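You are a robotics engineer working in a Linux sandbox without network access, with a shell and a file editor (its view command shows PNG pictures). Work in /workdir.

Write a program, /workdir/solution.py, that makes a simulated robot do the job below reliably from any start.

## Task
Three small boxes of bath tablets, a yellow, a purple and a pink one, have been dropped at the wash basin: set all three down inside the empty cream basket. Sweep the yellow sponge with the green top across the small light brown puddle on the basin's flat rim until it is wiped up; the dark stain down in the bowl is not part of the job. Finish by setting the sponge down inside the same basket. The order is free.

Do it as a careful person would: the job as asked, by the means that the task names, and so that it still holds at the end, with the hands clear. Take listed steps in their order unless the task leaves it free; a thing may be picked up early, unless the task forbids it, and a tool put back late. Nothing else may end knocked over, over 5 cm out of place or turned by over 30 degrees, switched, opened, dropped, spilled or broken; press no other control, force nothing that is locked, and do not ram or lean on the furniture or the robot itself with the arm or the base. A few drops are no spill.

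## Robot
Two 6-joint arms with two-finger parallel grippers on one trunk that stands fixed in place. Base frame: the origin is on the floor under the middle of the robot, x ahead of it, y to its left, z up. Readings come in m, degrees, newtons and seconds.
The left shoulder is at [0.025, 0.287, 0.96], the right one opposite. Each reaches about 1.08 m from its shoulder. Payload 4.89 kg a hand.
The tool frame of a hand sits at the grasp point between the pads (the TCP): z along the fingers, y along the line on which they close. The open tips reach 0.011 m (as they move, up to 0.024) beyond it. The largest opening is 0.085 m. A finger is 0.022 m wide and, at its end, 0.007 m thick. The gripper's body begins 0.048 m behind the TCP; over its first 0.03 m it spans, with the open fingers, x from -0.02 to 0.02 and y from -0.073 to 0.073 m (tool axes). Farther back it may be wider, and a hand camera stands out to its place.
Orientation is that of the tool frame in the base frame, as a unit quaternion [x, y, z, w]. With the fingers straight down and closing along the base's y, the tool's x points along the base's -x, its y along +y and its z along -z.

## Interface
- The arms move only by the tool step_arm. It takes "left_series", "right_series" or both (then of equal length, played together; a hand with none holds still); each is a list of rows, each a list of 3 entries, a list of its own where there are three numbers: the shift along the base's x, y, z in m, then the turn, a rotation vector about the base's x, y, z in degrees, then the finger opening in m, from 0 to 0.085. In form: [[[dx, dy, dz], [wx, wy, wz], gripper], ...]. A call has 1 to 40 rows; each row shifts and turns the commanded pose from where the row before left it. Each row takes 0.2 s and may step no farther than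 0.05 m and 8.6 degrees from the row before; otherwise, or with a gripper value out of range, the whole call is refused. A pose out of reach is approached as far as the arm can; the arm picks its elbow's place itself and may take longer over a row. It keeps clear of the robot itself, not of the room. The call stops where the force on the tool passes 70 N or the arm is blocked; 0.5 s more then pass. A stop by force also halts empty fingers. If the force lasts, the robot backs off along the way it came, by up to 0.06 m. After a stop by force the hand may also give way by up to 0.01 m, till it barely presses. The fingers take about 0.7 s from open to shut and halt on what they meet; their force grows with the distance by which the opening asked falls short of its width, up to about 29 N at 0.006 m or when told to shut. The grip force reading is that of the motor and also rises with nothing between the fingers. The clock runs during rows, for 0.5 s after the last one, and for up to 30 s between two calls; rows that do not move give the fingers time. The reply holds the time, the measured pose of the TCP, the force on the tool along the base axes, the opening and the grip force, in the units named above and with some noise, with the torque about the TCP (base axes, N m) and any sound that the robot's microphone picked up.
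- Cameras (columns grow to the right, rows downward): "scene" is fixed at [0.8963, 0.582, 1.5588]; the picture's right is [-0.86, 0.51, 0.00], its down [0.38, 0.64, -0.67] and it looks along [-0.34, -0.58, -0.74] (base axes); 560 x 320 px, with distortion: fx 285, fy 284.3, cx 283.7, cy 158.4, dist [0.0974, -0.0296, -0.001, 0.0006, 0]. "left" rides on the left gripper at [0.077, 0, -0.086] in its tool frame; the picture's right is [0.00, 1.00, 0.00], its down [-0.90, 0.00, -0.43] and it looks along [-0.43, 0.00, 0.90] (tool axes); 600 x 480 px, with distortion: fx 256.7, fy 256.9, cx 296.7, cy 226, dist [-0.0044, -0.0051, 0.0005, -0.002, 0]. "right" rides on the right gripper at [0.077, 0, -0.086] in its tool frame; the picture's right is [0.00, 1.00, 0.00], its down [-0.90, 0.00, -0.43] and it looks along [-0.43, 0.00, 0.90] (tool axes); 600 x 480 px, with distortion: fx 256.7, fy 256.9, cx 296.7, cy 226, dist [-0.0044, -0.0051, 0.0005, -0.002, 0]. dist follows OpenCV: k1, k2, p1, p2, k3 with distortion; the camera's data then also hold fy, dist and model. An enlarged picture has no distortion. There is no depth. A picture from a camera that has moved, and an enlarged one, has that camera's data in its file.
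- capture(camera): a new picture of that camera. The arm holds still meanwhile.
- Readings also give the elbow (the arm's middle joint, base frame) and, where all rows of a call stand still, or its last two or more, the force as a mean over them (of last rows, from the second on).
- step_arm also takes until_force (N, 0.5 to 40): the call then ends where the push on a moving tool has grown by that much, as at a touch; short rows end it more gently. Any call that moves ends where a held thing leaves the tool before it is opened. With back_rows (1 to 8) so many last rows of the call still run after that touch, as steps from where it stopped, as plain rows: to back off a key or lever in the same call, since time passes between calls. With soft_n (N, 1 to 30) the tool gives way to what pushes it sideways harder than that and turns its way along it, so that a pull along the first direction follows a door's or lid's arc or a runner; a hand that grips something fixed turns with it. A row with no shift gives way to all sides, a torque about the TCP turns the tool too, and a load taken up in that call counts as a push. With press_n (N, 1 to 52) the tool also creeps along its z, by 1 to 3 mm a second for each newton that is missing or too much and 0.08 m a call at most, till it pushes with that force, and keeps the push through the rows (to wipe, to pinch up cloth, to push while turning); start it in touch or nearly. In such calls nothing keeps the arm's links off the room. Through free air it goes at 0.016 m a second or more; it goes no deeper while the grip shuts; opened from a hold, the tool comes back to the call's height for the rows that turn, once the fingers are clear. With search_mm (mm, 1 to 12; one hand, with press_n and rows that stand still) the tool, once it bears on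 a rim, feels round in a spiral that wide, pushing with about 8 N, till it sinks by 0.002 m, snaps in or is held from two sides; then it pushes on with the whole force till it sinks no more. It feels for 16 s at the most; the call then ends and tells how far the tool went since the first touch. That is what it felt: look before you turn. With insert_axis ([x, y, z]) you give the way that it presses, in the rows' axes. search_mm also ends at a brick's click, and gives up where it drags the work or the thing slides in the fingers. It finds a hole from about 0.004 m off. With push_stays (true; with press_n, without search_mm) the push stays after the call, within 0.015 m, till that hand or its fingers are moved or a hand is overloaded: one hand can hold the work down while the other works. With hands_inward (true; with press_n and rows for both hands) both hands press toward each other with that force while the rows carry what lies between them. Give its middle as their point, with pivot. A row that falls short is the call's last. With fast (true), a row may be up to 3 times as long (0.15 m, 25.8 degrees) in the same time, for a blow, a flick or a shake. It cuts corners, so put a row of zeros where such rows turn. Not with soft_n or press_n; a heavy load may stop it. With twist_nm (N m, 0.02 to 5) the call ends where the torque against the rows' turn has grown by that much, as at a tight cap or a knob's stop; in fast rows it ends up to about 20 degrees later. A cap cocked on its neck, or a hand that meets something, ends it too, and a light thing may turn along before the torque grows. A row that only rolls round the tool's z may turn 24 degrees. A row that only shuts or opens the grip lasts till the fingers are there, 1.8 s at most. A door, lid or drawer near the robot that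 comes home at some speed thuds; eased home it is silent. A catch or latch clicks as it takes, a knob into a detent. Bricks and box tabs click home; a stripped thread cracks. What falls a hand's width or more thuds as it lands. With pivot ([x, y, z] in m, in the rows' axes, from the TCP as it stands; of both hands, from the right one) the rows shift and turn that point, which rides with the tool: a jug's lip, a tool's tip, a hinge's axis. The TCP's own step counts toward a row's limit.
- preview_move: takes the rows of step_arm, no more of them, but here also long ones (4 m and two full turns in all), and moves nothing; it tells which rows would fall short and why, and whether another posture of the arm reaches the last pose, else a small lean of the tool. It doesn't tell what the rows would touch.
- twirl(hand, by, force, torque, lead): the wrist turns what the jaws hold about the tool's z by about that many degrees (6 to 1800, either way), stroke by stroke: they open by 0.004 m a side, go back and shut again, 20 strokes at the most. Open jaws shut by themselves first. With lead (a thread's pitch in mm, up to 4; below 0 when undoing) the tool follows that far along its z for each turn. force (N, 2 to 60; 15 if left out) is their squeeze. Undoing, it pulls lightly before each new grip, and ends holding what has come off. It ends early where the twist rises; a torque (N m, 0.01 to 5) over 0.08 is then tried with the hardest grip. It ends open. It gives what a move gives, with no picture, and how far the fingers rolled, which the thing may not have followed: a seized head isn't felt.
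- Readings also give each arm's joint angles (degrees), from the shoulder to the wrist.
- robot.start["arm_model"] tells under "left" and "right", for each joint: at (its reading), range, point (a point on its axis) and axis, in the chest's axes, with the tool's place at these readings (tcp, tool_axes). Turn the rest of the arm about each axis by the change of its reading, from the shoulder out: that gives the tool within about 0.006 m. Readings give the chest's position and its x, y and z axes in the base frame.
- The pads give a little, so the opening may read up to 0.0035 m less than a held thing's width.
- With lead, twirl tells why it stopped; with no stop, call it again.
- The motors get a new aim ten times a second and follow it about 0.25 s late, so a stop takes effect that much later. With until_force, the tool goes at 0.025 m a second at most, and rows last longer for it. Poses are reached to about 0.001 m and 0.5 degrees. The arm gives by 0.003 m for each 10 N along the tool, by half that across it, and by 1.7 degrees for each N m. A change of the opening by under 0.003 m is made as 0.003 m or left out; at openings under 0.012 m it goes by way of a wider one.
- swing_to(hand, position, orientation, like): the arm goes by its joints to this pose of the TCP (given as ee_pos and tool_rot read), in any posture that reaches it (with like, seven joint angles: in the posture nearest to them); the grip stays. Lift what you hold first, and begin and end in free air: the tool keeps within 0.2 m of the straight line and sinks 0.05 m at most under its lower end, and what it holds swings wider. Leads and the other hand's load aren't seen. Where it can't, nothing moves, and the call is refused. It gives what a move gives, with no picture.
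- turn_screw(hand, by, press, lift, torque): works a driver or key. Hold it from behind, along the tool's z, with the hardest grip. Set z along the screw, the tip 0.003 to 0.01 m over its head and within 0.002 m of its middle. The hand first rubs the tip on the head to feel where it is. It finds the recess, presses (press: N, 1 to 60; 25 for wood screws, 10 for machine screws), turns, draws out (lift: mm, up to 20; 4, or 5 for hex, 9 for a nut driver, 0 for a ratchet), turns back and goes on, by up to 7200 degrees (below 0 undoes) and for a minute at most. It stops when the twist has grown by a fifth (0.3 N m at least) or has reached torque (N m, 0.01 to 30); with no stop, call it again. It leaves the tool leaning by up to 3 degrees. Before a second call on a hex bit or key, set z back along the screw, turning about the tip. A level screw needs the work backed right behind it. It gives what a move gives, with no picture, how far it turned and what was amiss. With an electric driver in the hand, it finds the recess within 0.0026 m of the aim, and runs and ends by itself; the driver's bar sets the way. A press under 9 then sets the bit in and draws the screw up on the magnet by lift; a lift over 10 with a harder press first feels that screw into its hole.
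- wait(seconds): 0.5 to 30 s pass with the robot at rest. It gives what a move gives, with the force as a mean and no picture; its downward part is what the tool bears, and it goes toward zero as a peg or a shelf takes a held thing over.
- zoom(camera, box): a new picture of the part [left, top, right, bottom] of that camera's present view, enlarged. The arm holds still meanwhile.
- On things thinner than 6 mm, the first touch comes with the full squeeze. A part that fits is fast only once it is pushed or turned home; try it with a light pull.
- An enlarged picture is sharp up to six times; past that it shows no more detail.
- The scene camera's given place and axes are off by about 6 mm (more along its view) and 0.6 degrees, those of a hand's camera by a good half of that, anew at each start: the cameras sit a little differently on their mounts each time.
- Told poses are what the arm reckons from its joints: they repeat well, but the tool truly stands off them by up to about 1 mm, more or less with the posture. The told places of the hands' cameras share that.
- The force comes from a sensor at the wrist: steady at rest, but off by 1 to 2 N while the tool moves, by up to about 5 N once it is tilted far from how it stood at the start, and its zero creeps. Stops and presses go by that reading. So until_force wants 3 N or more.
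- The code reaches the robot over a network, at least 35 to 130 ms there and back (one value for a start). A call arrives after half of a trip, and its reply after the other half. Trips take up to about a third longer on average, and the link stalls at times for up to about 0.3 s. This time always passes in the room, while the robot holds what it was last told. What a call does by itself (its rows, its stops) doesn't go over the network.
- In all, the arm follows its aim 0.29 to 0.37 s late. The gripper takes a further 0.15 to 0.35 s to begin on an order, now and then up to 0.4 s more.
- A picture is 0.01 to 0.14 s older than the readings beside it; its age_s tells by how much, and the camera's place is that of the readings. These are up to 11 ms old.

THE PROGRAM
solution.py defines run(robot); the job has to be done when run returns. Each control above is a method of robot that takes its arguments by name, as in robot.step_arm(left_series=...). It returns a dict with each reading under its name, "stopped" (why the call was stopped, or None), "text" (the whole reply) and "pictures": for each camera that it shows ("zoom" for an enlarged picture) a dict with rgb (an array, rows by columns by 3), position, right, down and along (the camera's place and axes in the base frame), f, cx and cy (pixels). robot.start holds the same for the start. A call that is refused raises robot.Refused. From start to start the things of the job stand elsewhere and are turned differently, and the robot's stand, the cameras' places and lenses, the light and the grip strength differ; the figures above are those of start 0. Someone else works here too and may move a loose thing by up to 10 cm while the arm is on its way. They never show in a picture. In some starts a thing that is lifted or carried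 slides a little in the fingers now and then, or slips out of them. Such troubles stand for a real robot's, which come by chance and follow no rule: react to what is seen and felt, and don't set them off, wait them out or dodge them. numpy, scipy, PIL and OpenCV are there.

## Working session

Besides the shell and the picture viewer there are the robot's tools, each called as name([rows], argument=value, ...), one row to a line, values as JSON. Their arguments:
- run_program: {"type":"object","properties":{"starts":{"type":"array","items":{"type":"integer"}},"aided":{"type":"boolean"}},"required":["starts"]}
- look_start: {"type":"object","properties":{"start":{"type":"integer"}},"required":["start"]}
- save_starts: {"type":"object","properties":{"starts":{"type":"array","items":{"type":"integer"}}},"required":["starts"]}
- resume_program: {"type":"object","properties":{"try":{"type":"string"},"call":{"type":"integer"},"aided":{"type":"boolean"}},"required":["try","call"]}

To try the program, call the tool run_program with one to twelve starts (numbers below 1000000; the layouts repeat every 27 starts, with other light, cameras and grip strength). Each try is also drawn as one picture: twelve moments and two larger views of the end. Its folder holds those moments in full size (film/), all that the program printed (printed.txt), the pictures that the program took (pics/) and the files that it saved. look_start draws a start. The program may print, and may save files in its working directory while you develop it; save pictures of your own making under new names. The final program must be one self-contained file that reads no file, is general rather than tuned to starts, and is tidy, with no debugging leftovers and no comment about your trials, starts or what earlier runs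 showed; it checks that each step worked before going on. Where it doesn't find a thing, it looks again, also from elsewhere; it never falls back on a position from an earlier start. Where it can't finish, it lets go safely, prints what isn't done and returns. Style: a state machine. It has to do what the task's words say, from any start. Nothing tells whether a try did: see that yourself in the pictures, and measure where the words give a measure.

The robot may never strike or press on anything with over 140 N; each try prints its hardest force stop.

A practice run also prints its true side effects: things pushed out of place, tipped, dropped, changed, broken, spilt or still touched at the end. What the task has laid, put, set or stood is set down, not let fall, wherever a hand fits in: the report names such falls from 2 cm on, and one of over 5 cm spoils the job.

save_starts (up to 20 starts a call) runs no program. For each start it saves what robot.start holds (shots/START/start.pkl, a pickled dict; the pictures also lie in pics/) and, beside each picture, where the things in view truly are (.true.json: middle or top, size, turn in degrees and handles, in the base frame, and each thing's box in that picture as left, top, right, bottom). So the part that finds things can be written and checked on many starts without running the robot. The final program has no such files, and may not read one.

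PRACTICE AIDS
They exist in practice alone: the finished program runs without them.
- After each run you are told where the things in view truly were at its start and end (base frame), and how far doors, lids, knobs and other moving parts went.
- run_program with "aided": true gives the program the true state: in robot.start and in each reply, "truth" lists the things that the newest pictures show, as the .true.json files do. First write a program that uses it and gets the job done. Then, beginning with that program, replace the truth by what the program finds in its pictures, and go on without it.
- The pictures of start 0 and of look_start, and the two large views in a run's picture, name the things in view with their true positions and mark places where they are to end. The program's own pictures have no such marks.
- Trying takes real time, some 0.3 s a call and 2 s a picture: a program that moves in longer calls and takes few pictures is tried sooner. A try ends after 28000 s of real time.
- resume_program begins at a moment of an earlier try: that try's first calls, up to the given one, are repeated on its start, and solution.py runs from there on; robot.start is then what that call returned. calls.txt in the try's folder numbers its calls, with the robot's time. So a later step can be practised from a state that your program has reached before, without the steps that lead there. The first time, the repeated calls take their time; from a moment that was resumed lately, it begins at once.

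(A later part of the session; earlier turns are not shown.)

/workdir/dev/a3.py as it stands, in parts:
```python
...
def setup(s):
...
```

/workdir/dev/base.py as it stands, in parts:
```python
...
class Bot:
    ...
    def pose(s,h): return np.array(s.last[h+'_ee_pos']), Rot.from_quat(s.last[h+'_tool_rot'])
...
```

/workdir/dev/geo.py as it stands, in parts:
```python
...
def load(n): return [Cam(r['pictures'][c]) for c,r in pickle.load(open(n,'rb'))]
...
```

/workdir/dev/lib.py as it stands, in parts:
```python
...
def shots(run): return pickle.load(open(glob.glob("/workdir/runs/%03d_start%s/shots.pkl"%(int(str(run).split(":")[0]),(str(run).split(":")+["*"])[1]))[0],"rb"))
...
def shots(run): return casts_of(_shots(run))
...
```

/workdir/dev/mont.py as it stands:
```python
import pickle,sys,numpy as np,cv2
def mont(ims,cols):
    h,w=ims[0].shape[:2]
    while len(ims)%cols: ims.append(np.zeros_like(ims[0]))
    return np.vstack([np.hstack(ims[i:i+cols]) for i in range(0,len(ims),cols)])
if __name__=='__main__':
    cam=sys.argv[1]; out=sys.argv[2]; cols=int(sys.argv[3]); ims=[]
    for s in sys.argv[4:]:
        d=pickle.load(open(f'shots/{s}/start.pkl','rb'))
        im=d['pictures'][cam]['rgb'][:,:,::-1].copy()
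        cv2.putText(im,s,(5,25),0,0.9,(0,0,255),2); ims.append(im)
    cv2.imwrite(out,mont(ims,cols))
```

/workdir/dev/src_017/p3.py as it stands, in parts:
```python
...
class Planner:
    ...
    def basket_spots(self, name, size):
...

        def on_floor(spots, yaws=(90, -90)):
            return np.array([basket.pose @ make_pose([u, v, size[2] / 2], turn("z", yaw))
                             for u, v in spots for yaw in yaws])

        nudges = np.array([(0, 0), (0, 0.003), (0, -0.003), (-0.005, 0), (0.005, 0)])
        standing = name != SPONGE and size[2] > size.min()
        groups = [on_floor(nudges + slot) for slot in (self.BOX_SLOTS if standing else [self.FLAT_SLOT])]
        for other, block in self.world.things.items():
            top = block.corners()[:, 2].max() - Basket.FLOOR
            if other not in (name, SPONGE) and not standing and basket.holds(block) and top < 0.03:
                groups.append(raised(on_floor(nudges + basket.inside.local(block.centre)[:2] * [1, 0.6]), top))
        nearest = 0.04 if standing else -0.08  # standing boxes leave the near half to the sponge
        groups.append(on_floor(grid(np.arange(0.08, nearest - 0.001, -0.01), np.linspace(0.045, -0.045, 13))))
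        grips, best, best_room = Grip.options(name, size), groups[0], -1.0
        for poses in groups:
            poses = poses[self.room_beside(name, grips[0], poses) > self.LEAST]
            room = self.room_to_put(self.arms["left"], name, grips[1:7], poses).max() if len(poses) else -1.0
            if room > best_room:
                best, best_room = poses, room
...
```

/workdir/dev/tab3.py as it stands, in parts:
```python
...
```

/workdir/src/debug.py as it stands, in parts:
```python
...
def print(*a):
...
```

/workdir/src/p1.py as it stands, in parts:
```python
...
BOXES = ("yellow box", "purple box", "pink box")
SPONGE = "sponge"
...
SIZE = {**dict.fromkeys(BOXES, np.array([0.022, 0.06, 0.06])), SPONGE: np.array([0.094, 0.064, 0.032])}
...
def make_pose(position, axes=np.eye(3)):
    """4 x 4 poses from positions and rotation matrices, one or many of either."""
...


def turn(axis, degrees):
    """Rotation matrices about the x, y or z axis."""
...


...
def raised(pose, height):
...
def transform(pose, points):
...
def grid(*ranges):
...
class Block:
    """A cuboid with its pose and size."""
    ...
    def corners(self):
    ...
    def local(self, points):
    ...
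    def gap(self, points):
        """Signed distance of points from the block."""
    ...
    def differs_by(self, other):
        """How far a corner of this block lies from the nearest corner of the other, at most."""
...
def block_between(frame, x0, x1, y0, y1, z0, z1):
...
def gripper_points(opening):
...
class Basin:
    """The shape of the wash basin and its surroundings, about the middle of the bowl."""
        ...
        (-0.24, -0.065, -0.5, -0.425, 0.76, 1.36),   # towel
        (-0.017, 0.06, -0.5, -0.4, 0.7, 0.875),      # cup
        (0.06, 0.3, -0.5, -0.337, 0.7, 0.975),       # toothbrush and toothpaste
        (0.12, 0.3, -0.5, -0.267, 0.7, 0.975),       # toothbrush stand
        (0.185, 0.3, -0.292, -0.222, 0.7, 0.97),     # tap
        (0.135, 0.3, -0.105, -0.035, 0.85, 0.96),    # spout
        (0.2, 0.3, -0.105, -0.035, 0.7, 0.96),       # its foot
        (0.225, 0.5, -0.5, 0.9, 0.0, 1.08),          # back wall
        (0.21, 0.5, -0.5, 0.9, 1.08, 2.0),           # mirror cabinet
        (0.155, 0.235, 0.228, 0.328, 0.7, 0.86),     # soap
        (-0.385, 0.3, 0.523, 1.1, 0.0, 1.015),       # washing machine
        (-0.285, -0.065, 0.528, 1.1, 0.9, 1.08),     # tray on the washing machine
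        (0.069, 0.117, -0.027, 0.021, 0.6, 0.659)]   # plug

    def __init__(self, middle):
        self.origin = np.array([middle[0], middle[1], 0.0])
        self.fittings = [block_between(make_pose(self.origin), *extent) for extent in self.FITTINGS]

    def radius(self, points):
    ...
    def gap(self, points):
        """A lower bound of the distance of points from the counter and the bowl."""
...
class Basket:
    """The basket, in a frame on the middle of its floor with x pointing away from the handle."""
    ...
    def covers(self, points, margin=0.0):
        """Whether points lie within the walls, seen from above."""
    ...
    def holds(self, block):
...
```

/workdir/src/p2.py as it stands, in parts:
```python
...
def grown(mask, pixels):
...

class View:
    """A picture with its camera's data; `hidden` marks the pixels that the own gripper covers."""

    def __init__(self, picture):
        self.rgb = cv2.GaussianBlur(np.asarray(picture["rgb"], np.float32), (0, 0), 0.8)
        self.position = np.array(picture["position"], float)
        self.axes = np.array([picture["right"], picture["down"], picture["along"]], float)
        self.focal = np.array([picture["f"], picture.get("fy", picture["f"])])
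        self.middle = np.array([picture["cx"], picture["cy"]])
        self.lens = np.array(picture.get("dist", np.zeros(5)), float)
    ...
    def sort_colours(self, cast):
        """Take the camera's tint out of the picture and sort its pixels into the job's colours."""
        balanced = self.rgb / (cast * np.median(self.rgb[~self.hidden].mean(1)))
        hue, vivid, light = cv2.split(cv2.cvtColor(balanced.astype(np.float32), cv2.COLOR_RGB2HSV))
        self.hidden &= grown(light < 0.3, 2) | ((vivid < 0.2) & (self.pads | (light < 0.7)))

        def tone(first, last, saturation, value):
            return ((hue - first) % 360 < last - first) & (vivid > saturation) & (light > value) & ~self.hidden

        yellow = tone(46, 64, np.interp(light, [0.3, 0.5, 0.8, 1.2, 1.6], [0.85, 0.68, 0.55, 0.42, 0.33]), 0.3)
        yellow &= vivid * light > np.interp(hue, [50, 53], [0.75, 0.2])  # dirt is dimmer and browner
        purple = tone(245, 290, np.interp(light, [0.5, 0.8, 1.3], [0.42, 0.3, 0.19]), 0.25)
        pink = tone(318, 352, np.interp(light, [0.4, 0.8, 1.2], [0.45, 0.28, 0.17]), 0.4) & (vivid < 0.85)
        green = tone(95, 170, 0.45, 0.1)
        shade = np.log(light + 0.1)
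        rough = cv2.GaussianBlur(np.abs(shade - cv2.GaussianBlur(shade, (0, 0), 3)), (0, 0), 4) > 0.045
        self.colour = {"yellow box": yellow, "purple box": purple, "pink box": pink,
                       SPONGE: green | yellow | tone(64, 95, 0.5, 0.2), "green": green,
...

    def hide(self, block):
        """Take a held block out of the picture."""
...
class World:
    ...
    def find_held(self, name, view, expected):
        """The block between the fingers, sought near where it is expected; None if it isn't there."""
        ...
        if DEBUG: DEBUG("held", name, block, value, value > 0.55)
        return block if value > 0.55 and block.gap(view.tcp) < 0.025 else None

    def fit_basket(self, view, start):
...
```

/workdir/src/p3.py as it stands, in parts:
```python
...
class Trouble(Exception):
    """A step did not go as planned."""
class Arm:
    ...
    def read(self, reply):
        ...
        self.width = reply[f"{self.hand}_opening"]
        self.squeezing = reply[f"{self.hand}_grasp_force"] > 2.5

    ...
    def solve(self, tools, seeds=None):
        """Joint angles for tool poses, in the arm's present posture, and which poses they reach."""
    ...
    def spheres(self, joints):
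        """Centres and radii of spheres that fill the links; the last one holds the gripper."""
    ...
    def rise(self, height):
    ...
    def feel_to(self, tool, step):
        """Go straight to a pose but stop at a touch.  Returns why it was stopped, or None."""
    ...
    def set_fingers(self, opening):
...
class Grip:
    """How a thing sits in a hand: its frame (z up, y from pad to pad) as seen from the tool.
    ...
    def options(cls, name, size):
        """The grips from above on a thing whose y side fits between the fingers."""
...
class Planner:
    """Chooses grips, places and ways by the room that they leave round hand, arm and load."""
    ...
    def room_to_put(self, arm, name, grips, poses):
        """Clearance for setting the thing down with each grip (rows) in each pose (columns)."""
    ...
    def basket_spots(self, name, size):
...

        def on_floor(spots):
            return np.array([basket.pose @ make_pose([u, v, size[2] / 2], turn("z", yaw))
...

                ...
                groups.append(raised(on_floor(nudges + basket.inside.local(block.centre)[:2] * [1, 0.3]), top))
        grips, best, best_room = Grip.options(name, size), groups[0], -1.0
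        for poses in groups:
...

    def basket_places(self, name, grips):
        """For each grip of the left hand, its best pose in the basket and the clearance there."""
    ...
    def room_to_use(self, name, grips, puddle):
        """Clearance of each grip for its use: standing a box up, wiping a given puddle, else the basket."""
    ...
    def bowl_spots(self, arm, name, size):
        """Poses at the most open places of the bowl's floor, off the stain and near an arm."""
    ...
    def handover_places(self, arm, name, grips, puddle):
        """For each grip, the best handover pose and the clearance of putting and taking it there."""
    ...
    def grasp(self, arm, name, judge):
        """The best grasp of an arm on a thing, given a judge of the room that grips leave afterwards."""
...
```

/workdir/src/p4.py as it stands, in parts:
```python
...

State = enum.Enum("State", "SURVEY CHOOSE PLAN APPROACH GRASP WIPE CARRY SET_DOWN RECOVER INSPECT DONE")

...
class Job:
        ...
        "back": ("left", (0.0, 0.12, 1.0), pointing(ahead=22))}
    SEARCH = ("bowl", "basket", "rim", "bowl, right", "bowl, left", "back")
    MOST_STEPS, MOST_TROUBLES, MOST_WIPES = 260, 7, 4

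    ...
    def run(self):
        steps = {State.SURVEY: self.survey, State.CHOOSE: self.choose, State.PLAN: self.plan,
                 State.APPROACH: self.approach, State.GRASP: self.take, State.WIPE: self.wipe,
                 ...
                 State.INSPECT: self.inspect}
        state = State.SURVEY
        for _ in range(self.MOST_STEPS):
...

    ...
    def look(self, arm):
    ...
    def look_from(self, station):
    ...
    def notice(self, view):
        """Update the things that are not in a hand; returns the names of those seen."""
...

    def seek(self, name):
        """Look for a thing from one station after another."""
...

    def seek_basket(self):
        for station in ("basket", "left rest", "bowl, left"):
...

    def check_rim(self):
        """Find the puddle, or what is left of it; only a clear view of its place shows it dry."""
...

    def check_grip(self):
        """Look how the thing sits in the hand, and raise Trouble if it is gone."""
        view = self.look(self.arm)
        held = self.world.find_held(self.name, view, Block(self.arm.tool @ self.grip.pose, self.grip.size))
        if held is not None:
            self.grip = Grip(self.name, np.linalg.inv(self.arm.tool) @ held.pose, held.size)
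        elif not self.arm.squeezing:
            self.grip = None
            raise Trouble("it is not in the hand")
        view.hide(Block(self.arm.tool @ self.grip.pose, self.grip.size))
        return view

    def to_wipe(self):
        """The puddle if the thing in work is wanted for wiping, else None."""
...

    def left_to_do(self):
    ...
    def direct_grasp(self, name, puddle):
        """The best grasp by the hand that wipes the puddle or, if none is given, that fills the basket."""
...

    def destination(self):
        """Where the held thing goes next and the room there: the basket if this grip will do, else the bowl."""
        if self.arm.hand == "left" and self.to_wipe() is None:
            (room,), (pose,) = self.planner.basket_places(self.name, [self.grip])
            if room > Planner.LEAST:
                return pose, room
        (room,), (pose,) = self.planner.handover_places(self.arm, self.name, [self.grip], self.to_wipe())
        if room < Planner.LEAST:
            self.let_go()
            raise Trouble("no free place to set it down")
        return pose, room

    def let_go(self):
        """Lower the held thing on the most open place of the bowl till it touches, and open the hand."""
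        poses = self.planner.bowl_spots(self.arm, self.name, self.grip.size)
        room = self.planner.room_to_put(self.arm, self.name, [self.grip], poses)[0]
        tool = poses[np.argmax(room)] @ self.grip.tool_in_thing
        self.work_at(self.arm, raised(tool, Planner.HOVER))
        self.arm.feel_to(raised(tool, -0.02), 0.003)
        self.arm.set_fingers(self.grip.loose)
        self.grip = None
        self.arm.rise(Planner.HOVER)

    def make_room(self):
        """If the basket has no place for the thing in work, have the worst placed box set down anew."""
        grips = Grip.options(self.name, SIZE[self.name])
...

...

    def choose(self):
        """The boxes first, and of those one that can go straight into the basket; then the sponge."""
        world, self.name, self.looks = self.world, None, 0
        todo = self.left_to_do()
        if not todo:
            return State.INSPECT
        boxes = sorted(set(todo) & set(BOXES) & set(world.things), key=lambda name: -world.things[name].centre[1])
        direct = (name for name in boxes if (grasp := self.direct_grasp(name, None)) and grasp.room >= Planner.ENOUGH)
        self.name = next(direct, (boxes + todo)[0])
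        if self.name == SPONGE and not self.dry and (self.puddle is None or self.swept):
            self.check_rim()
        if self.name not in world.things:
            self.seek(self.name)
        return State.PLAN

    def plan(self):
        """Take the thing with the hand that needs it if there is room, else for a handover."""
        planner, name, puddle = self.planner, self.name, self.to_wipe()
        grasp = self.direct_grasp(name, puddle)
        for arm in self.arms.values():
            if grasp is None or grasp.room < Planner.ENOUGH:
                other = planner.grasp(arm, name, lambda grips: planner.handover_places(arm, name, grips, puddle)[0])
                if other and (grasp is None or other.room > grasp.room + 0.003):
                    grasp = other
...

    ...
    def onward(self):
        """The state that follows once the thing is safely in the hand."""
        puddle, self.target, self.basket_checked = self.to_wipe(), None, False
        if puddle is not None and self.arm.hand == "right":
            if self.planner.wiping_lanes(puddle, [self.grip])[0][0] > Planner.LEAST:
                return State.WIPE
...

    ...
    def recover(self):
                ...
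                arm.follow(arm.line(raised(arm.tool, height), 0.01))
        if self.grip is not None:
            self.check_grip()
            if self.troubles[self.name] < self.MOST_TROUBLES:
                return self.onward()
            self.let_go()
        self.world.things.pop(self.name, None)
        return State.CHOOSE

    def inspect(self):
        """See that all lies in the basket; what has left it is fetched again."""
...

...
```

```bash
cd /workdir && python - <<'EOF'
import re
p=open('src/p2.py').read()
p=p.replace('''        green = tone(95, 170, 0.45, 0.1)
''','''        yellow, purple, pink = (crisp(mask, vivid * light) for mask in (yellow, purple, pink))
        green = tone(95, 170, 0.45, 0.1)
''')
p=p.replace('''class View:
''','''def crisp(mask, strength):
    """The patches of a mask round which the strength drops sharply; mirror images in the glaze are blurred."""
    _, labels = cv2.connectedComponents(mask.astype(np.uint8))
    drop = cv2.morphologyEx(strength, cv2.MORPH_GRADIENT, np.ones((7, 7), np.uint8)) - 0.25 * strength
    return (np.bincount(labels.ravel(), (drop * (mask & grown(~mask, 1))).ravel()) > 0)[labels]


class View:
''',1)
p=p.replace('''        return block if value > 0.55 and block.gap(view.tcp) < 0.025 else None
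''','''        return block if value > 0.55 and block.gap(view.tcp) < 0.025 else None
''')
open('src/p2.py','w').write(p)

p=open('src/p3.py').read()
p=p.replace('reply[f"{self.hand}_grasp_force"] > 2.5','reply[f"{self.hand}_grasp_force"] > 1.0')
old=p[p.index('        def on_floor(spots):'):p.index('        grips, best, best_room = Grip.options(name, size), groups[0], -1.0')]
new='''        def on_floor(spots, yaws=(90, -90)):
            return np.array([basket.pose @ make_pose([u, v, size[2] / 2], turn("z", yaw))
                             for u, v in spots for yaw in yaws])

        nudges = np.array([(0, 0), (0, 0.003), (0, -0.003), (-0.005, 0), (0.005, 0)])
        groups = [on_floor(nudges + slot) for slot in ([self.SPONGE_SLOT] if name == SPONGE else self.BOX_SLOTS)]
        across = np.linspace(0.045, -0.045, 13)
        if name == SPONGE:
            groups.append(on_floor(grid(np.arange(-0.09, 0.09, 0.01), across[3:-3])))
        else:  # the boxes leave the near half to the sponge as long as they can
            groups.append(on_floor(grid(np.arange(0.08, 0.035, -0.01), across)))
            groups += [on_floor(grid([u], across), (90, -90, 0, 180)) for u in np.arange(0.07, -0.09, -0.01)]
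        for other, block in self.world.things.items():  # the sponge may also lie on a box that has fallen flat
            top = block.corners()[:, 2].max() - Basket.FLOOR
            if name == SPONGE != other and basket.holds(block) and top < 0.03:
                spots = grid([0, -0.01, 0.01, -0.02, 0.02], [0]) + basket.inside.local(block.centre)[:2] * [1, 0.3]
                groups.append(raised(on_floor(spots), top))
'''
p=p.replace(old,new)
open('src/p3.py','w').write(p)

p=open('src/p4.py').read()
p=p.replace('"SURVEY CHOOSE PLAN','"SURVEY CHOOSE SEARCH PLAN')
p=p.replace('''    SEARCH = ("bowl", "basket", "rim", "bowl, right", "bowl, left", "back")
''','''    LOOKOUTS = ("bowl", "basket", "rim", "bowl, right", "bowl, left", "back")
''')
old=p[p.index('        steps = {State.SURVEY'):p.index('        state = State.SURVEY')]
p=p.replace(old,'''        steps = {State.SURVEY: self.survey, State.CHOOSE: self.choose, State.SEARCH: self.search,
                 State.PLAN: self.plan, State.APPROACH: self.approach, State.GRASP: self.take,
                 State.WIPE: self.wipe, State.CARRY: self.carry, State.SET_DOWN: self.set_down,
                 State.RECOVER: self.recover, State.INSPECT: self.inspect}
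''')
old=p[p.index('    def seek(self, name):'):p.index('    def seek_basket(self):')]
p=p.replace(old,'')
old=p[p.index('    def check_grip(self):'):p.index('    def to_wipe(self):')]
p=p.replace(old,'''    def check_grip(self):
        """Look how the thing sits in the hand.  It is gone if it is neither felt nor seen where it was."""
        view, expected = self.look(self.arm), Block(self.arm.tool @ self.grip.pose, self.grip.size)
        held = self.world.find_held(self.name, view, expected)
        if not self.arm.squeezing and (held is None or held.differs_by(expected) > 0.01):
            self.grip = None
            raise Trouble("it is not in the hand")
        held = held or expected
        self.grip = Grip(self.name, np.linalg.inv(self.arm.tool) @ held.pose, held.size)
        view.hide(held)
        return view

''')
old=p[p.index('    def destination(self):'):p.index('    def make_room(self):')]
p=p.replace(old,'''    def destination(self):
        """Where the held thing goes next and the room there: the basket if this grip will do, else the bowl."""
        planner, arm, name, grips = self.planner, self.arm, self.name, [self.grip]
        if name in self.left_to_do():
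            if arm.hand == "left" and self.to_wipe() is None:
                (room,), (pose,) = planner.basket_places(name, grips)
                if room > Planner.LEAST:
                    return pose, room
            (room,), (pose,) = planner.handover_places(arm, name, grips, self.to_wipe())
            if room > Planner.LEAST:
                return pose, room
            self.troubles[name] += 1  # no place leads on, so it is only put aside
        poses = planner.bowl_spots(arm, name, self.grip.size)
        room, = planner.room_to_put(arm, name, grips, poses)
        return poses[np.argmax(room)], room.max()

    def let_go(self):
        """Lower the held thing straight down till it touches, and open the hand."""
        arm = self.arm
        arm.feel_to(raised(arm.tool, Basin.FLOOR - arm.tool[2, 3]), 0.002)
        arm.set_fingers(self.grip.loose)
        self.grip = None
        arm.rise(Planner.HOVER)

''')
old=p[p.index('    def choose(self):'):p.index('    def plan(self):')]
p=p.replace(old,'''    def choose(self):
        """The boxes first, and of those one that can go straight into the basket; then the sponge."""
        things, self.name, self.looks = self.world.things, None, 0
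        todo = self.left_to_do()
        if not todo:
            return State.INSPECT
        boxes = [name for name in todo if name in BOXES and name in things]
        boxes.sort(key=lambda name: (self.troubles[name], -things[name].centre[1]))
        direct = (name for name in boxes if (grasp := self.direct_grasp(name, None)) and grasp.room >= Planner.ENOUGH)
        self.name = next(direct, (boxes + todo)[0])
        if self.name == SPONGE and not self.dry and (self.puddle is None or self.swept):
            self.check_rim()
        return State.PLAN if self.name in things else State.SEARCH

    def search(self):
        """Look for the thing in work from one station after another."""
        first = ("rim",) if self.name == SPONGE and not self.wipes else ()
        for station in first + self.LOOKOUTS:
            if self.name in self.notice(self.look_from(station)):
                return State.CHOOSE
        raise Trouble("it is nowhere to be seen")

''')
p=p.replace('''        if puddle is not None and self.arm.hand == "right":
''','''        if puddle is not None and self.arm.hand == "right" and self.name in self.left_to_do():
''')
old=p[p.index('        if self.grip is not None:\n            self.check_grip()\n            if self.troubles'):p.index('    def inspect(self):')]
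p=p.replace(old,'''        if self.grip is not None:
            self.check_grip()
            if self.troubles[self.name] < self.MOST_TROUBLES + 2:
                return self.onward()
            self.let_go()
        self.world.things.pop(self.name, None)
        return State.SEARCH if self.troubles[self.name] <= self.MOST_TROUBLES else State.CHOOSE

''')
open('src/p4.py','w').write(p)
EOF
python dev/show.py 18:125:18 30 32; grep -il "mirror" shots/*/pics/*.true.json | head -3; python - <<'EOF'
import json,glob
for s in range(27):
    for f in glob.glob(f'/workdir/shots/{s}/pics/*scene*.true.json')+glob.glob(f'/workdir/shots/{s}/*scene*.true.json'):
        d=json.load(open(f)); d=d if isinstance(d,list) else d.get('things',d)
        for t in d:
            if 'irror' in t['name'] or 'door' in t['name']: print(s,t)
EOF
```

```text
shots/2/pics/000_left.true.json
shots/2/pics/000_right.true.json
shots/2/pics/000_scene.true.json
2 {'name': 'mirror heater switch', 'centre': [1.003, 0.228, 1.179], 'handles': [[0.998, 0.228, 1.186]], 'moves': 'turns', 'axis': [0.0, 1.0, 0.0], 'pivot': [1.006, 0.228, 1.18], 'now': -10.0, 'shut_open': [-10.0, 10.0], 'box': [110, 191, 120, 207]}
2 {'name': 'mirror light switch', 'centre': [1.003, 0.228, 1.214], 'handles': [[0.998, 0.228, 1.221]], 'moves': 'turns', 'axis': [0.0, 1.0, 0.0], 'pivot': [1.006, 0.228, 1.215], 'now': -10.0, 'shut_open': [-10.0, 10.0], 'box': [99, 177, 110, 194]}
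23 {'name': 'mirror heater switch', 'centre': [1.003, 0.178, 1.179], 'handles': [[0.998, 0.178, 1.186]], 'moves': 'turns', 'axis': [0.0, 1.0, 0.0], 'pivot': [1.006, 0.178, 1.18], 'now': -10.0, 'shut_open': [-10.0, 10.0], 'box': [58, 83, 70, 101]}
23 {'name': 'mirror light switch', 'centre': [1.003, 0.178, 1.214], 'handles': [[0.998, 0.178, 1.221]], 'moves': 'turns', 'axis': [0.0, 1.0, 0.0], 'pivot': [1.006, 0.178, 1.215], 'now': -10.0, 'shut_open': [-10.0, 10.0], 'box': [47, 61, 60, 80]}
26 {'name': 'mirror heater switch', 'centre': [1.003, 0.128, 1.179], 'handles': [[0.998, 0.128, 1.186]], 'moves': 'turns', 'axis': [0.0, 1.0, 0.0], 'pivot': [1.006, 0.128, 1.18], 'now': -10.0, 'shut_open': [-10.0, 10.0], 'box': [57, 103, 68, 120]}
26 {'name': 'mirror light switch', 'centre': [1.003, 0.128, 1.214], 'handles': [[0.998, 0.128, 1.221]], 'moves': 'turns', 'axis': [0.0, 1.0, 0.0], 'pivot': [1.006, 0.128, 1.215], 'now': -10.0, 'shut_open': [-10.0, 10.0], 'box': [46, 82, 58, 100]}
```

View /workdir/dev/m1.png

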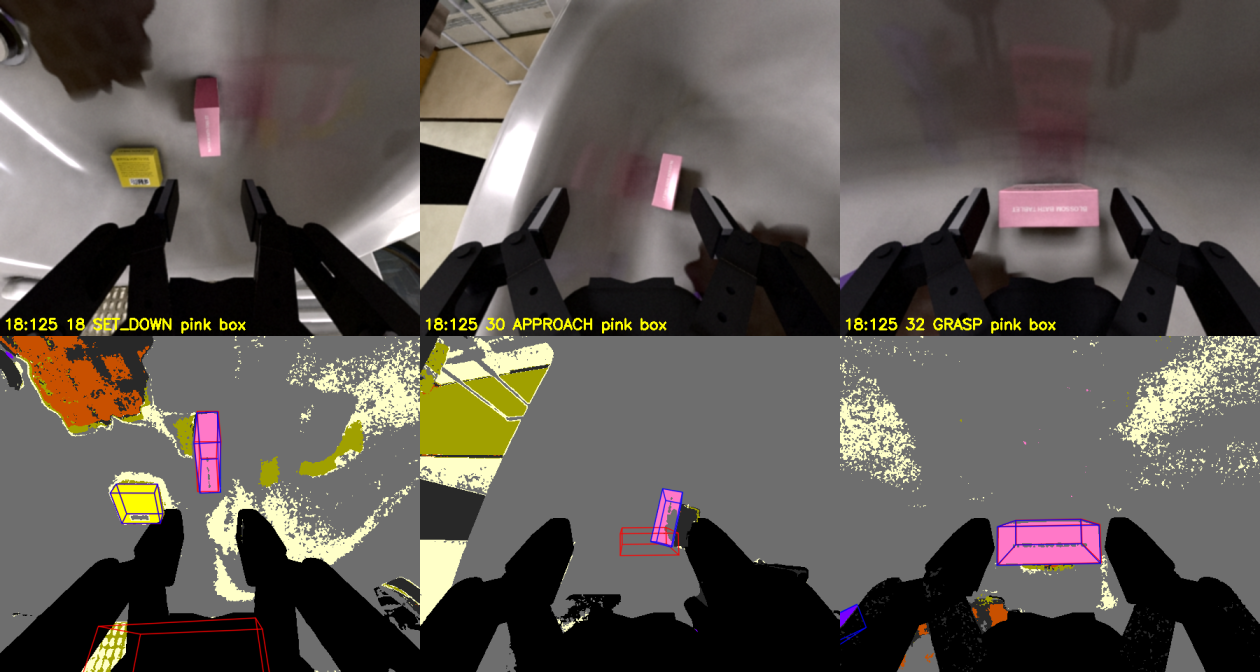

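```bash
cd /workdir && python - <<'EOF'
import pickle,glob,sys
exec(open('/workdir/dev/lib.py').read())
seen=set()
for f in sorted(glob.glob('runs/01[6-8]_*/shots.pkl')):
    S=pickle.load(open(f,'rb')); T=S[-1]['truth']
    for k,t in T.items():
        if 'door' in k or 'cabinet' in k: print(f.split('/')[1],S[-1]['basin'][1].round(3),{a:b for a,b in t.items() if a!='box'})
EOF
grep -rl "door" runs/01[6-8]_*/*.txt | head
```

```text
016_start102 -0.066 {'name': 'right vanity door', 'centre': [0.69, -0.384, 0.424], 'handles': [[0.655, -0.312, 0.515]], 'moves': 'turns', 'axis': [0.0, 0.0, 1.0], 'pivot': [0.683, -0.556, 0.293], 'now': 0.0, 'shut_open': [0.0, 86.0]}
016_start103 -0.017 {'name': 'right vanity door', 'centre': [0.69, -0.334, 0.424], 'handles': [[0.655, -0.262, 0.515]], 'moves': 'turns', 'axis': [0.0, 0.0, 1.0], 'pivot': [0.683, -0.506, 0.293], 'now': 0.0, 'shut_open': [0.0, 86.0]}
016_start105 -0.063 {'name': 'left vanity door', 'centre': [0.69, -0.041, 0.424], 'handles': [[0.655, -0.116, 0.515]], 'moves': 'turns', 'axis': [0.0, 0.0, -1.0], 'pivot': [0.683, 0.134, 0.293], 'now': 0.0, 'shut_open': [0.0, 100.0]}
016_start105 -0.063 {'name': 'right vanity door', 'centre': [0.69, -0.384, 0.424], 'handles': [[0.655, -0.312, 0.515]], 'moves': 'turns', 'axis': [0.0, 0.0, 1.0], 'pivot': [0.683, -0.556, 0.293], 'now': 0.0, 'shut_open': [0.0, 86.0]}
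016_start4 -0.121 {'name': 'right vanity door', 'centre': [0.69, -0.434, 0.424], 'handles': [[0.655, -0.362, 0.515]], 'moves': 'turns', 'axis': [0.0, 0.0, 1.0], 'pivot': [0.683, -0.606, 0.293], 'now': 0.0, 'shut_open': [0.0, 86.0]}
016_start6 -0.064 {'name': 'left vanity door', 'centre': [0.69, -0.041, 0.424], 'handles': [[0.655, -0.116, 0.515]], 'moves': 'turns', 'axis': [0.0, 0.0, -1.0], 'pivot': [0.683, 0.134, 0.293], 'now': 0.0, 'shut_open': [0.0, 100.0]}
016_start6 -0.064 {'name': 'right vanity door', 'centre': [0.69, -0.384, 0.424], 'handles': [[0.655, -0.312, 0.515]], 'moves': 'turns', 'axis': [0.0, 0.0, 1.0], 'pivot': [0.683, -0.556, 0.293], 'now': 0.0, 'shut_open': [0.0, 86.0]}
016_start9 -0.115 {'name': 'right vanity door', 'centre': [0.69, -0.434, 0.424], 'handles': [[0.655, -0.362, 0.515]], 'moves': 'turns', 'axis': [0.0, 0.0, 1.0], 'pivot': [0.683, -0.606, 0.293], 'now': 0.0, 'shut_open': [0.0, 86.0]}
017_start105 -0.062 {'name': 'left vanity door', 'centre': [0.69, -0.041, 0.424], 'handles': [[0.655, -0.116, 0.515]], 'moves': 'turns', 'axis': [0.0, 0.0, -1.0], 'pivot': [0.683, 0.134, 0.293], 'now': 0.0, 'shut_open': [0.0, 100.0]}
017_start105 -0.062 {'name': 'right vanity door', 'centre': [0.69, -0.384, 0.424], 'handles': [[0.655, -0.312, 0.515]], 'moves': 'turns', 'axis': [0.0, 0.0, 1.0], 'pivot': [0.683, -0.556, 0.293], 'now': 0.0, 'shut_open': [0.0, 86.0]}
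017_start110 -0.015 {'name': 'left vanity door', 'centre': [0.69, 0.009, 0.424], 'handles': [[0.655, -0.066, 0.515]], 'moves': 'turns', 'axis': [0.0, 0.0, -1.0], 'pivot': [0.683, 0.184, 0.293], 'now': 0.0, 'shut_open': [0.0, 100.0]}
017_start110 -0.015 {'name': 'right vanity door', 'centre': [0.69, -0.334, 0.424], 'handles': [[0.655, -0.262, 0.515]], 'moves': 'turns', 'axis': [0.0, 0.0, 1.0], 'pivot': [0.683, -0.506, 0.293], 'now': 0.0, 'shut_open': [0.0, 86.0]}
017_start111 -0.065 {'name': 'right vanity door', 'centre': [0.69, -0.384, 0.424], 'handles': [[0.655, -0.312, 0.515]], 'moves': 'turns', 'axis': [0.0, 0.0, 1.0], 'pivot': [0.683, -0.556, 0.293], 'now': 0.0, 'shut_open': [0.0, 86.0]}
017_start113 -0.119 {'name': 'right vanity door', 'centre': [0.69, -0.434, 0.424], 'handles': [[0.655, -0.362, 0.515]], 'moves': 'turns', 'axis': [0.0, 0.0, 1.0], 'pivot': [0.683, -0.606, 0.293], 'now': 0.0, 'shut_open': [0.0, 86.0]}
017_start115 -0.064 {'name': 'left vanity door', 'centre': [0.69, -0.041, 0.424], 'handles': [[0.655, -0.116, 0.515]], 'moves': 'turns', 'axis': [0.0, 0.0, -1.0], 'pivot': [0.683, 0.134, 0.293], 'now': 0.0, 'shut_open': [0.0, 100.0]}
017_start116 -0.116 {'name': 'left vanity door', 'centre': [0.69, -0.091, 0.424], 'handles': [[0.655, -0.166, 0.515]], 'moves': 'turns', 'axis': [0.0, 0.0, -1.0], 'pivot': [0.683, 0.084, 0.293], 'now': 0.0, 'shut_open': [0.0, 100.0]}
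017_start116 -0.116 {'name': 'right vanity door', 'centre': [0.69, -0.434, 0.424], 'handles': [[0.655, -0.362, 0.515]], 'moves': 'turns', 'axis': [0.0, 0.0, 1.0], 'pivot': [0.683, -0.606, 0.293], 'now': 0.0, 'shut_open': [0.0, 86.0]}
017_start118 -0.013 {'name': 'left vanity door', 'centre': [0.69, 0.009, 0.424], 'handles': [[0.655, -0.066, 0.515]], 'moves': 'turns', 'axis': [0.0, 0.0, -1.0], 'pivot': [0.683, 0.184, 0.293], 'now': 0.0, 'shut_open': [0.0, 100.0]}
017_start118 -0.013 {'name': 'right vanity door', 'centre': [0.69, -0.334, 0.424], 'handles': [[0.655, -0.262, 0.515]], 'moves': 'turns', 'axis': [0.0, 0.0, 1.0], 'pivot': [0.683, -0.506, 0.293], 'now': 0.0, 'shut_open': [0.0, 86.0]}
017_start119 -0.072 {'name': 'left vanity door', 'centre': [0.69, -0.041, 0.424], 'handles': [[0.655, -0.116, 0.515]], 'moves': 'turns', 'axis': [0.0, 0.0, -1.0], 'pivot': [0.683, 0.134, 0.293], 'now': 0.0, 'shut_open': [0.0, 100.0]}
017_start119 -0.072 {'name': 'right vanity door', 'centre': [0.69, -0.384, 0.424], 'handles': [[0.655, -0.312, 0.515]], 'moves': 'turns', 'axis': [0.0, 0.0, 1.0], 'pivot': [0.683, -0.556, 0.293], 'now': 0.0, 'shut_open': [0.0, 86.0]}
017_start120 -0.064 {'name': 'right vanity door', 'centre': [0.69, -0.384, 0.424], 'handles': [[0.655, -0.312, 0.515]], 'moves': 'turns', 'axis': [0.0, 0.0, 1.0], 'pivot': [0.683, -0.556, 0.293], 'now': 0.0, 'shut_open': [0.0, 86.0]}
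017_start121 -0.016 {'name': 'left vanity door', 'centre': [0.69, 0.009, 0.424], 'handles': [[0.655, -0.066, 0.515]], 'moves': 'turns', 'axis': [0.0, 0.0, -1.0], 'pivot': [0.683, 0.184, 0.293], 'now': 0.0, 'shut_open': [0.0, 100.0]}
017_start121 -0.016 {'name': 'right vanity door', 'centre': [0.69, -0.334, 0.424], 'handles': [[0.655, -0.262, 0.515]], 'moves': 'turns', 'axis': [0.0, 0.0, 1.0], 'pivot': [0.683, -0.506, 0.293], 'now': 0.0, 'shut_open': [0.0, 86.0]}
018_start122 -0.065 {'name': 'right vanity door', 'centre': [0.69, -0.384, 0.424], 'handles': [[0.655, -0.312, 0.515]], 'moves': 'turns', 'axis': [0.0, 0.0, 1.0], 'pivot': [0.683, -0.556, 0.293], 'now': 0.0, 'shut_open': [0.0, 86.0]}
018_start123 -0.115 {'name': 'right vanity door', 'centre': [0.69, -0.434, 0.424], 'handles': [[0.655, -0.362, 0.515]], 'moves': 'turns', 'axis': [0.0, 0.0, 1.0], 'pivot': [0.683, -0.606, 0.293], 'now': 0.0, 'shut_open': [0.0, 86.0]}
018_start124 -0.115 {'name': 'right vanity door', 'centre': [0.69, -0.434, 0.424], 'handles': [[0.655, -0.362, 0.515]], 'moves': 'turns', 'axis': [0.0, 0.0, 1.0], 'pivot': [0.683, -0.606, 0.293], 'now': 0.0, 'shut_open': [0.0, 86.0]}
018_start125 -0.066 {'name': 'right vanity door', 'centre': [0.69, -0.384, 0.424], 'handles': [[0.655, -0.312, 0.515]], 'moves': 'turns', 'axis': [0.0, 0.0, 1.0], 'pivot': [0.683, -0.556, 0.293], 'now': 0.0, 'shut_open': [0.0, 86.0]}
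018_start126 -0.118 {'name': 'right vanity door', 'centre': [0.69, -0.434, 0.424], 'handles': [[0.655, -0.362, 0.515]], 'moves': 'turns', 'axis': [0.0, 0.0, 1.0], 'pivot': [0.683, -0.606, 0.293], 'now': 0.0, 'shut_open': [0.0, 86.0]}
018_start127 -0.119 {'name': 'right vanity door', 'centre': [0.69, -0.434, 0.424], 'handles': [[0.655, -0.362, 0.515]], 'moves': 'turns', 'axis': [0.0, 0.0, 1.0], 'pivot': [0.683, -0.606, 0.293], 'now': 0.0, 'shut_open': [0.0, 86.0]}
018_start128 -0.064 {'name': 'right vanity door', 'centre': [0.69, -0.384, 0.424], 'handles': [[0.655, -0.312, 0.515]], 'moves': 'turns', 'axis': [0.0, 0.0, 1.0], 'pivot': [0.683, -0.556, 0.293], 'now': 0.0, 'shut_open': [0.0, 86.0]}
018_start129 -0.065 {'name': 'left vanity door', 'centre': [0.69, -0.041, 0.424], 'handles': [[0.655, -0.116, 0.515]], 'moves': 'turns', 'axis': [0.0, 0.0, -1.0], 'pivot': [0.683, 0.134, 0.293], 'now': 0.0, 'shut_open': [0.0, 100.0]}
018_start129 -0.065 {'name': 'right vanity door', 'centre': [0.69, -0.384, 0.424], 'handles': [[0.655, -0.312, 0.515]], 'moves': 'turns', 'axis': [0.0, 0.0, 1.0], 'pivot': [0.683, -0.556, 0.293], 'now': 0.0, 'shut_open': [0.0, 86.0]}
```

```bash
cd /workdir && ls runs/018_start124 runs/018_start124/film | head -40; python - <<'EOF'
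import pickle
S=pickle.load(open('/workdir/runs/018_start124/shots.pkl','rb')); T=S[-1]['truth']
for k,t in T.items():
    c=t.get('centre',t.get('top'))
    if c[2]>1.05: print(k,{a:b for a,b in t.items() if a not in('box','name')})
EOF
```

```text
runs/018_start124:
calls.txt
film
film.png
log.txt
pics
printed.txt
shots.pkl
solution.py

runs/018_start124/film:
00_0s.png
01_25s.png
02_52s.png
03_74s.png
04_94s.png
05_115s.png
06_130s.png
07_155s.png
08_188s.png
09_231s.png
10_273s.png
11_312s.png
mirror heater switch {'centre': [1.003, 0.128, 1.179], 'handles': [[0.998, 0.128, 1.186]], 'moves': 'turns', 'axis': [0.0, 1.0, 0.0], 'pivot': [1.006, 0.128, 1.18], 'now': -10.0, 'shut_open': [-10.0, 10.0]}
mirror light switch {'centre': [1.003, 0.128, 1.214], 'handles': [[0.998, 0.128, 1.221]], 'moves': 'turns', 'axis': [0.0, 1.0, 0.0], 'pivot': [1.006, 0.128, 1.215], 'now': -10.0, 'shut_open': [-10.0, 10.0]}
skin milk bottle {'centre': [1.109, 0.287, 1.188], 'size': [0.042, 0.042, 0.116], 'yaw': -89.0, 'tilt': 0, 'foot_top_z': [1.13, 1.246]}
face lotion bottle {'centre': [1.056, 0.34, 1.195], 'size': [0.045, 0.045, 0.131], 'yaw': -91.0, 'tilt': 0, 'foot_top_z': [1.13, 1.261]}
```

View /workdir/runs/018_start124/film.png

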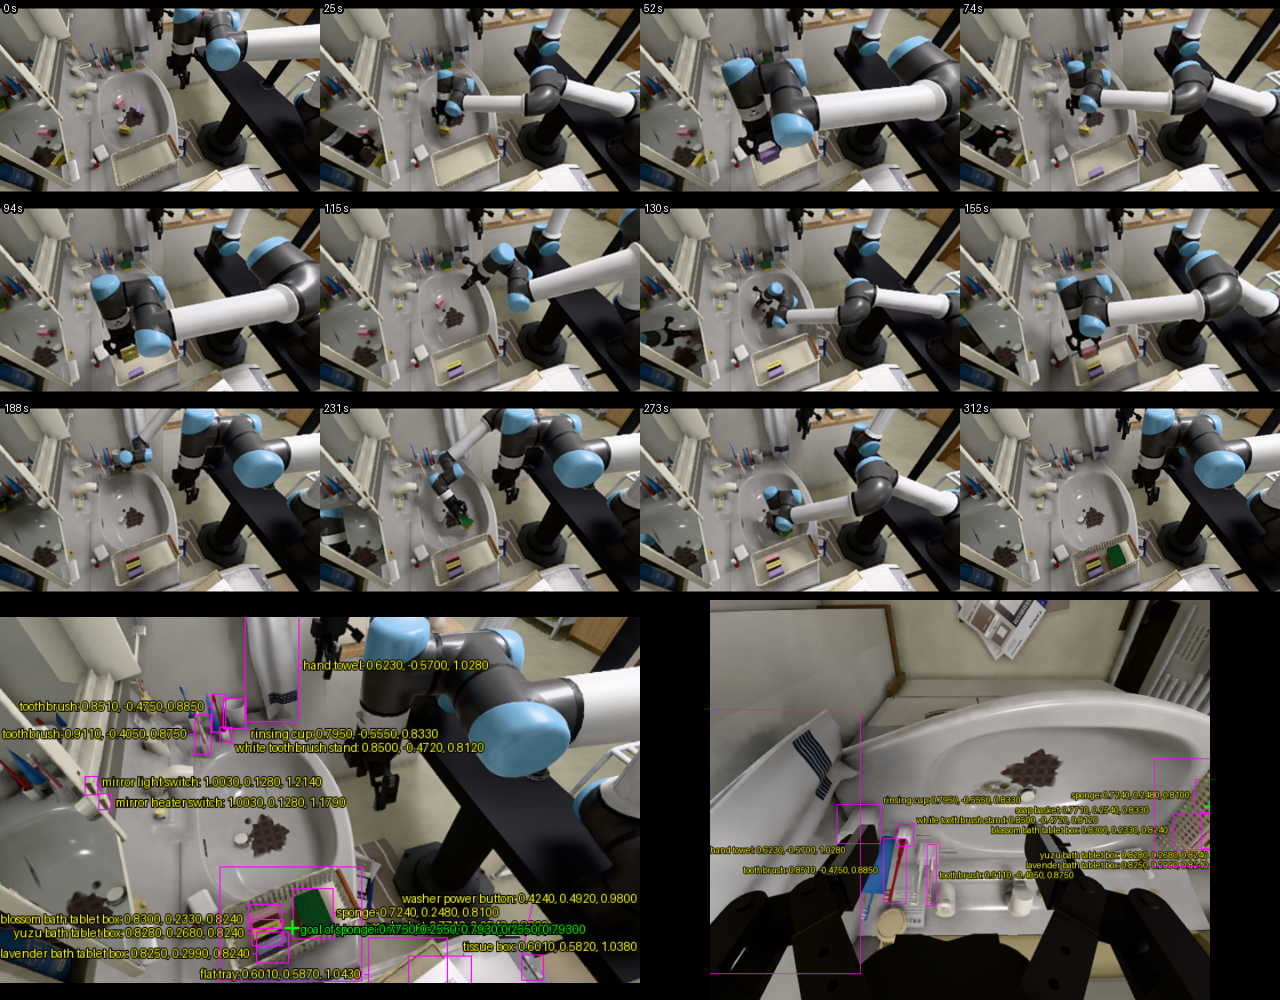

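```bash
cd /workdir && cat > dev/c2.py <<'EOF'
exec(open('/workdir/dev/a3.py').read().split("if __name__")[0])
w,arms,P,off=setup(0)
res=[]
for f in sorted(glob.glob('/workdir/runs/01[6-8]_*/shots.pkl')):
    S=pickle.load(open(f,'rb')); best=(9,)
    for i,sh in enumerate(S):
        a=arms[sh['hand']]; j,ok=a.solve(sh['tool'][None]); c,r=a.spheres(j); c=c[0,:-1]; r=r[:-1]
        door=block_between(make_pose(sh['basin']),0.15,0.5,0.2,0.6,1.1,2.0)
        g=min((door.gap(c)-r).min(),door.gap(transform(sh['tool'],gripper_points(0.06))).min())
        best=min(best,(round(g,3),i,sh['state']))
    res.append(best)
print(sorted(res)[:12])
EOF
python dev/c2.py
```

```text
[(np.float64(0.023), 5, 'RECOVER'), (np.float64(0.025), 13, 'RECOVER'), (np.float64(0.028), 21, 'SET_DOWN'), (np.float64(0.032), 25, 'CARRY'), (np.float64(0.035), 12, 'CARRY'), (np.float64(0.035), 16, 'SET_DOWN'), (np.float64(0.037), 44, 'SET_DOWN'), (np.float64(0.038), 18, 'SET_DOWN'), (np.float64(0.039), 20, 'CARRY'), (np.float64(0.039), 34, 'CARRY'), (np.float64(0.04), 6, 'CARRY'), (np.float64(0.04), 11, 'SET_DOWN')]
```

```bash
cd /workdir && python - <<'EOF'
p=open('src/p1.py').read()
p=p.replace('''        (0.21, 0.5, -0.5, 0.9, 1.08, 2.0),           # mirror cabinet
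''','''        (0.21, 0.5, -0.5, 0.9, 1.08, 2.0),           # mirror cabinet
        (0.15, 0.5, 0.2, 0.6, 1.1, 2.0),             # its door, which may stand ajar
''')
open('src/p1.py','w').write(p)
EOF
cat > dev/a5.py <<'EOF'
# a flat box in the basket: do the others still find places?
exec(open('/workdir/dev/a3.py').read().split("if __name__")[0])
rng=np.random.default_rng(int(sys.argv[1]))
for k in range(int(sys.argv[2])):
    s=int(rng.integers(27)); w,arms,P,off=setup(s); w.things={}
    size=SIZE['pink box'][::-1]
    while True:
        uv=rng.uniform(-1,1,2)*[0.06,0.03]+[0.05,0]
        b=Block(w.basket.pose@make_pose([*uv,0.011],turn('z',rng.uniform(0,90))),size)
        if w.basket.covers(b.corners()).all(): break
    w.things['pink box']=b; line=f'{s} flat at {uv} '
    g=P.grasp(arms['left'],'pink box',lambda gs:P.room_to_use('pink box',gs,None)) or P.grasp(arms['left'],'pink box',lambda gs:P.handover_places(arms['left'],'pink box',gs,None)[0])
    line+='regrasp' if g else 'stuck  '
    for n in('yellow box','purple box',SPONGE):
        t=time.time(); gs=Grip.options(n,SIZE[n]); room,poses=P.basket_places(n,gs); i=np.argmax(room)
        if room[i]>P.LEAST:
            w.things[n]=Block(poses[i],SIZE[n]); line+=f' | {w.basket.inside.local(poses[i][:3,3])} r{room[i]*1000:.0f} l{gs[i].lean:.0f} {time.time()-t:.1f}s'
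        else: line+=f' | {n} NONE {time.time()-t:.1f}s'
    print(line,flush=True)
EOF
python dev/a5.py 1 14 & python dev/a3.py 1 5 9 14 20 25 > dev/a3.out; wait; cat dev/a3.out | cut -c1-260
```

```text
12 flat at [ 0.027 -0.005] regrasp | [-0.04   0.022 -0.003] r10 l22 0.7s | [-0.05  -0.015 -0.003] r11 l16 0.6s | [ 0.047 -0.001  0.005] r12 l30 0.1s
13 flat at [0.039 0.003] regrasp | [-0.03  -0.007 -0.003] r9 l16 0.7s | [-0.03   0.037 -0.003] r8 l22 0.5s | [0.059 0.001 0.005] r11 l16 0.1s
23 flat at [ 0.055 -0.01 ] stuck   | [ 0.     0.037 -0.003] r5 l30 0.5s | [-0.02   0.    -0.003] r11 l22 0.4s | [ 0.075 -0.003  0.005] r6 l16 0.1s
20 flat at [ 0.026 -0.003] regrasp | [-0.04  -0.03  -0.003] r9 l16 0.5s | [-0.04   0.038 -0.003] r6 l30 0.4s | [ 0.046 -0.001  0.005] r9 l16 0.1s
10 flat at [ 0.014 -0.014] stuck   | [ 0.054  0.037 -0.003] r10 l30 0.1s | [-0.04   0.038 -0.003] r8 l22 0.4s | sponge NONE 0.1s
10 flat at [ 0.024 -0.001] regrasp | [-0.05   0.008 -0.003] r11 l16 1.1s | [-0.05  -0.03  -0.003] r12 l16 0.7s | [ 0.044 -0.     0.005] r12 l22 0.1s
20 flat at [0.077 0.002] stuck   | [ 0.02  -0.037 -0.003] r7 l16 0.3s | [ 0.01   0.037 -0.003] r7 l30 0.2s | sponge NONE 0.3s
25 flat at [0.004 0.007] regrasp | [ 0.07  -0.023 -0.003] r9 l16 0.9s | [-0.04  -0.037 -0.003] r7 l16 0.3s | sponge NONE 0.1s
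9 flat at [ 0.08  -0.021] stuck   | [ 0.054  0.037 -0.003] r10 l30 0.2s | [ 0.01   0.    -0.003] r11 l22 0.5s | sponge NONE 0.2s
16 flat at [0.072 0.017] stuck   | [ 0.07  -0.037 -0.003] r7 l16 0.3s | [ 0.     0.008 -0.003] r10 l22 0.6s | sponge NONE 0.2s
14 flat at [ 0.013 -0.025] stuck   | [ 0.054  0.037 -0.003] r10 l30 0.1s | [-0.03   0.03  -0.003] r8 l30 0.3s | sponge NONE 0.1s
21 flat at [0.076 0.02 ] stuck   | [ 0.07  -0.037 -0.003] r7 l16 0.3s | [ 0.01   0.    -0.003] r7 l16 0.2s | sponge NONE 0.2s
12 flat at [0.067 0.018] stuck   | [ 0.054 -0.033 -0.003] r9 l16 0.2s | [ 0.     0.037 -0.003] r7 l30 0.4s | sponge NONE 0.1s
5 flat at [ 0.008 -0.001] regrasp | [ 0.054  0.043 -0.003] r5 l30 0.1s | [ 0.07  -0.045 -0.003] r7 l0 0.3s | [-0.012 -0.     0.005] r4 l16 0.1s
1 | yell none 0.2s R 10 w0.06 lean 0 2.8s | purp L 6 lean 22 0.2s R 10 w0.06 lean 0 2.6s | pink L 6 lean 22 0.2s R 10 w0.06 lean 0 2.3s | sp 11 lean 45 0.1s [9.788] [0.76  0.132] 0.6s
5 | yell L 7 lean 22 0.1s R 10 w0.022 lean 0 2.4s | purp L 7 lean 22 0.2s R 10 w0.022 lean 16 2.4s | pink L 10 lean 30 0.2s[0.054 0.037] | sp 11 lean 45 0.1s [9.5] [0.76  0.132] 0.5s
9 | yell none 0.2s R 10 w0.06 lean 0 2.7s | purp L 10 lean 30 0.2s[0.054 0.037] | pink none 0.0s R 11 w0.022 lean 0 2.3s | sp 11 lean 45 0.1s [9.5] [0.76  0.132] 0.5s
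14 | yell L 10 lean 30 0.2s[0.054 0.037] | purp L 10 lean 16 0.2s[0.054 0.002] | pink L 10 lean 16 0.1s[ 0.054 -0.033] | sp 11 lean 45 0.1s [8.] [0.76  0.132] 0.6s
20 | yell L 6 lean 22 0.2s R 10 w0.06 lean 0 2.6s | purp L 10 lean 30 0.2s[0.054 0.037] | pink none 0.0s R 10 w0.022 lean 30 1.7s | sp 11 lean 45 0.1s [9.788] [0.76  0.132] 0.6s
25 | yell L 7 lean 22 0.1s R 10 w0.06 lean 0 2.4s | purp L 7 lean 22 0.2s R 10 w0.06 lean 0 2.7s | pink none 0.0s R 10 w0.022 lean 0 1.8s | sp 11 lean 45 0.1s [9.5] [0.76  0.132] 0.4s
```

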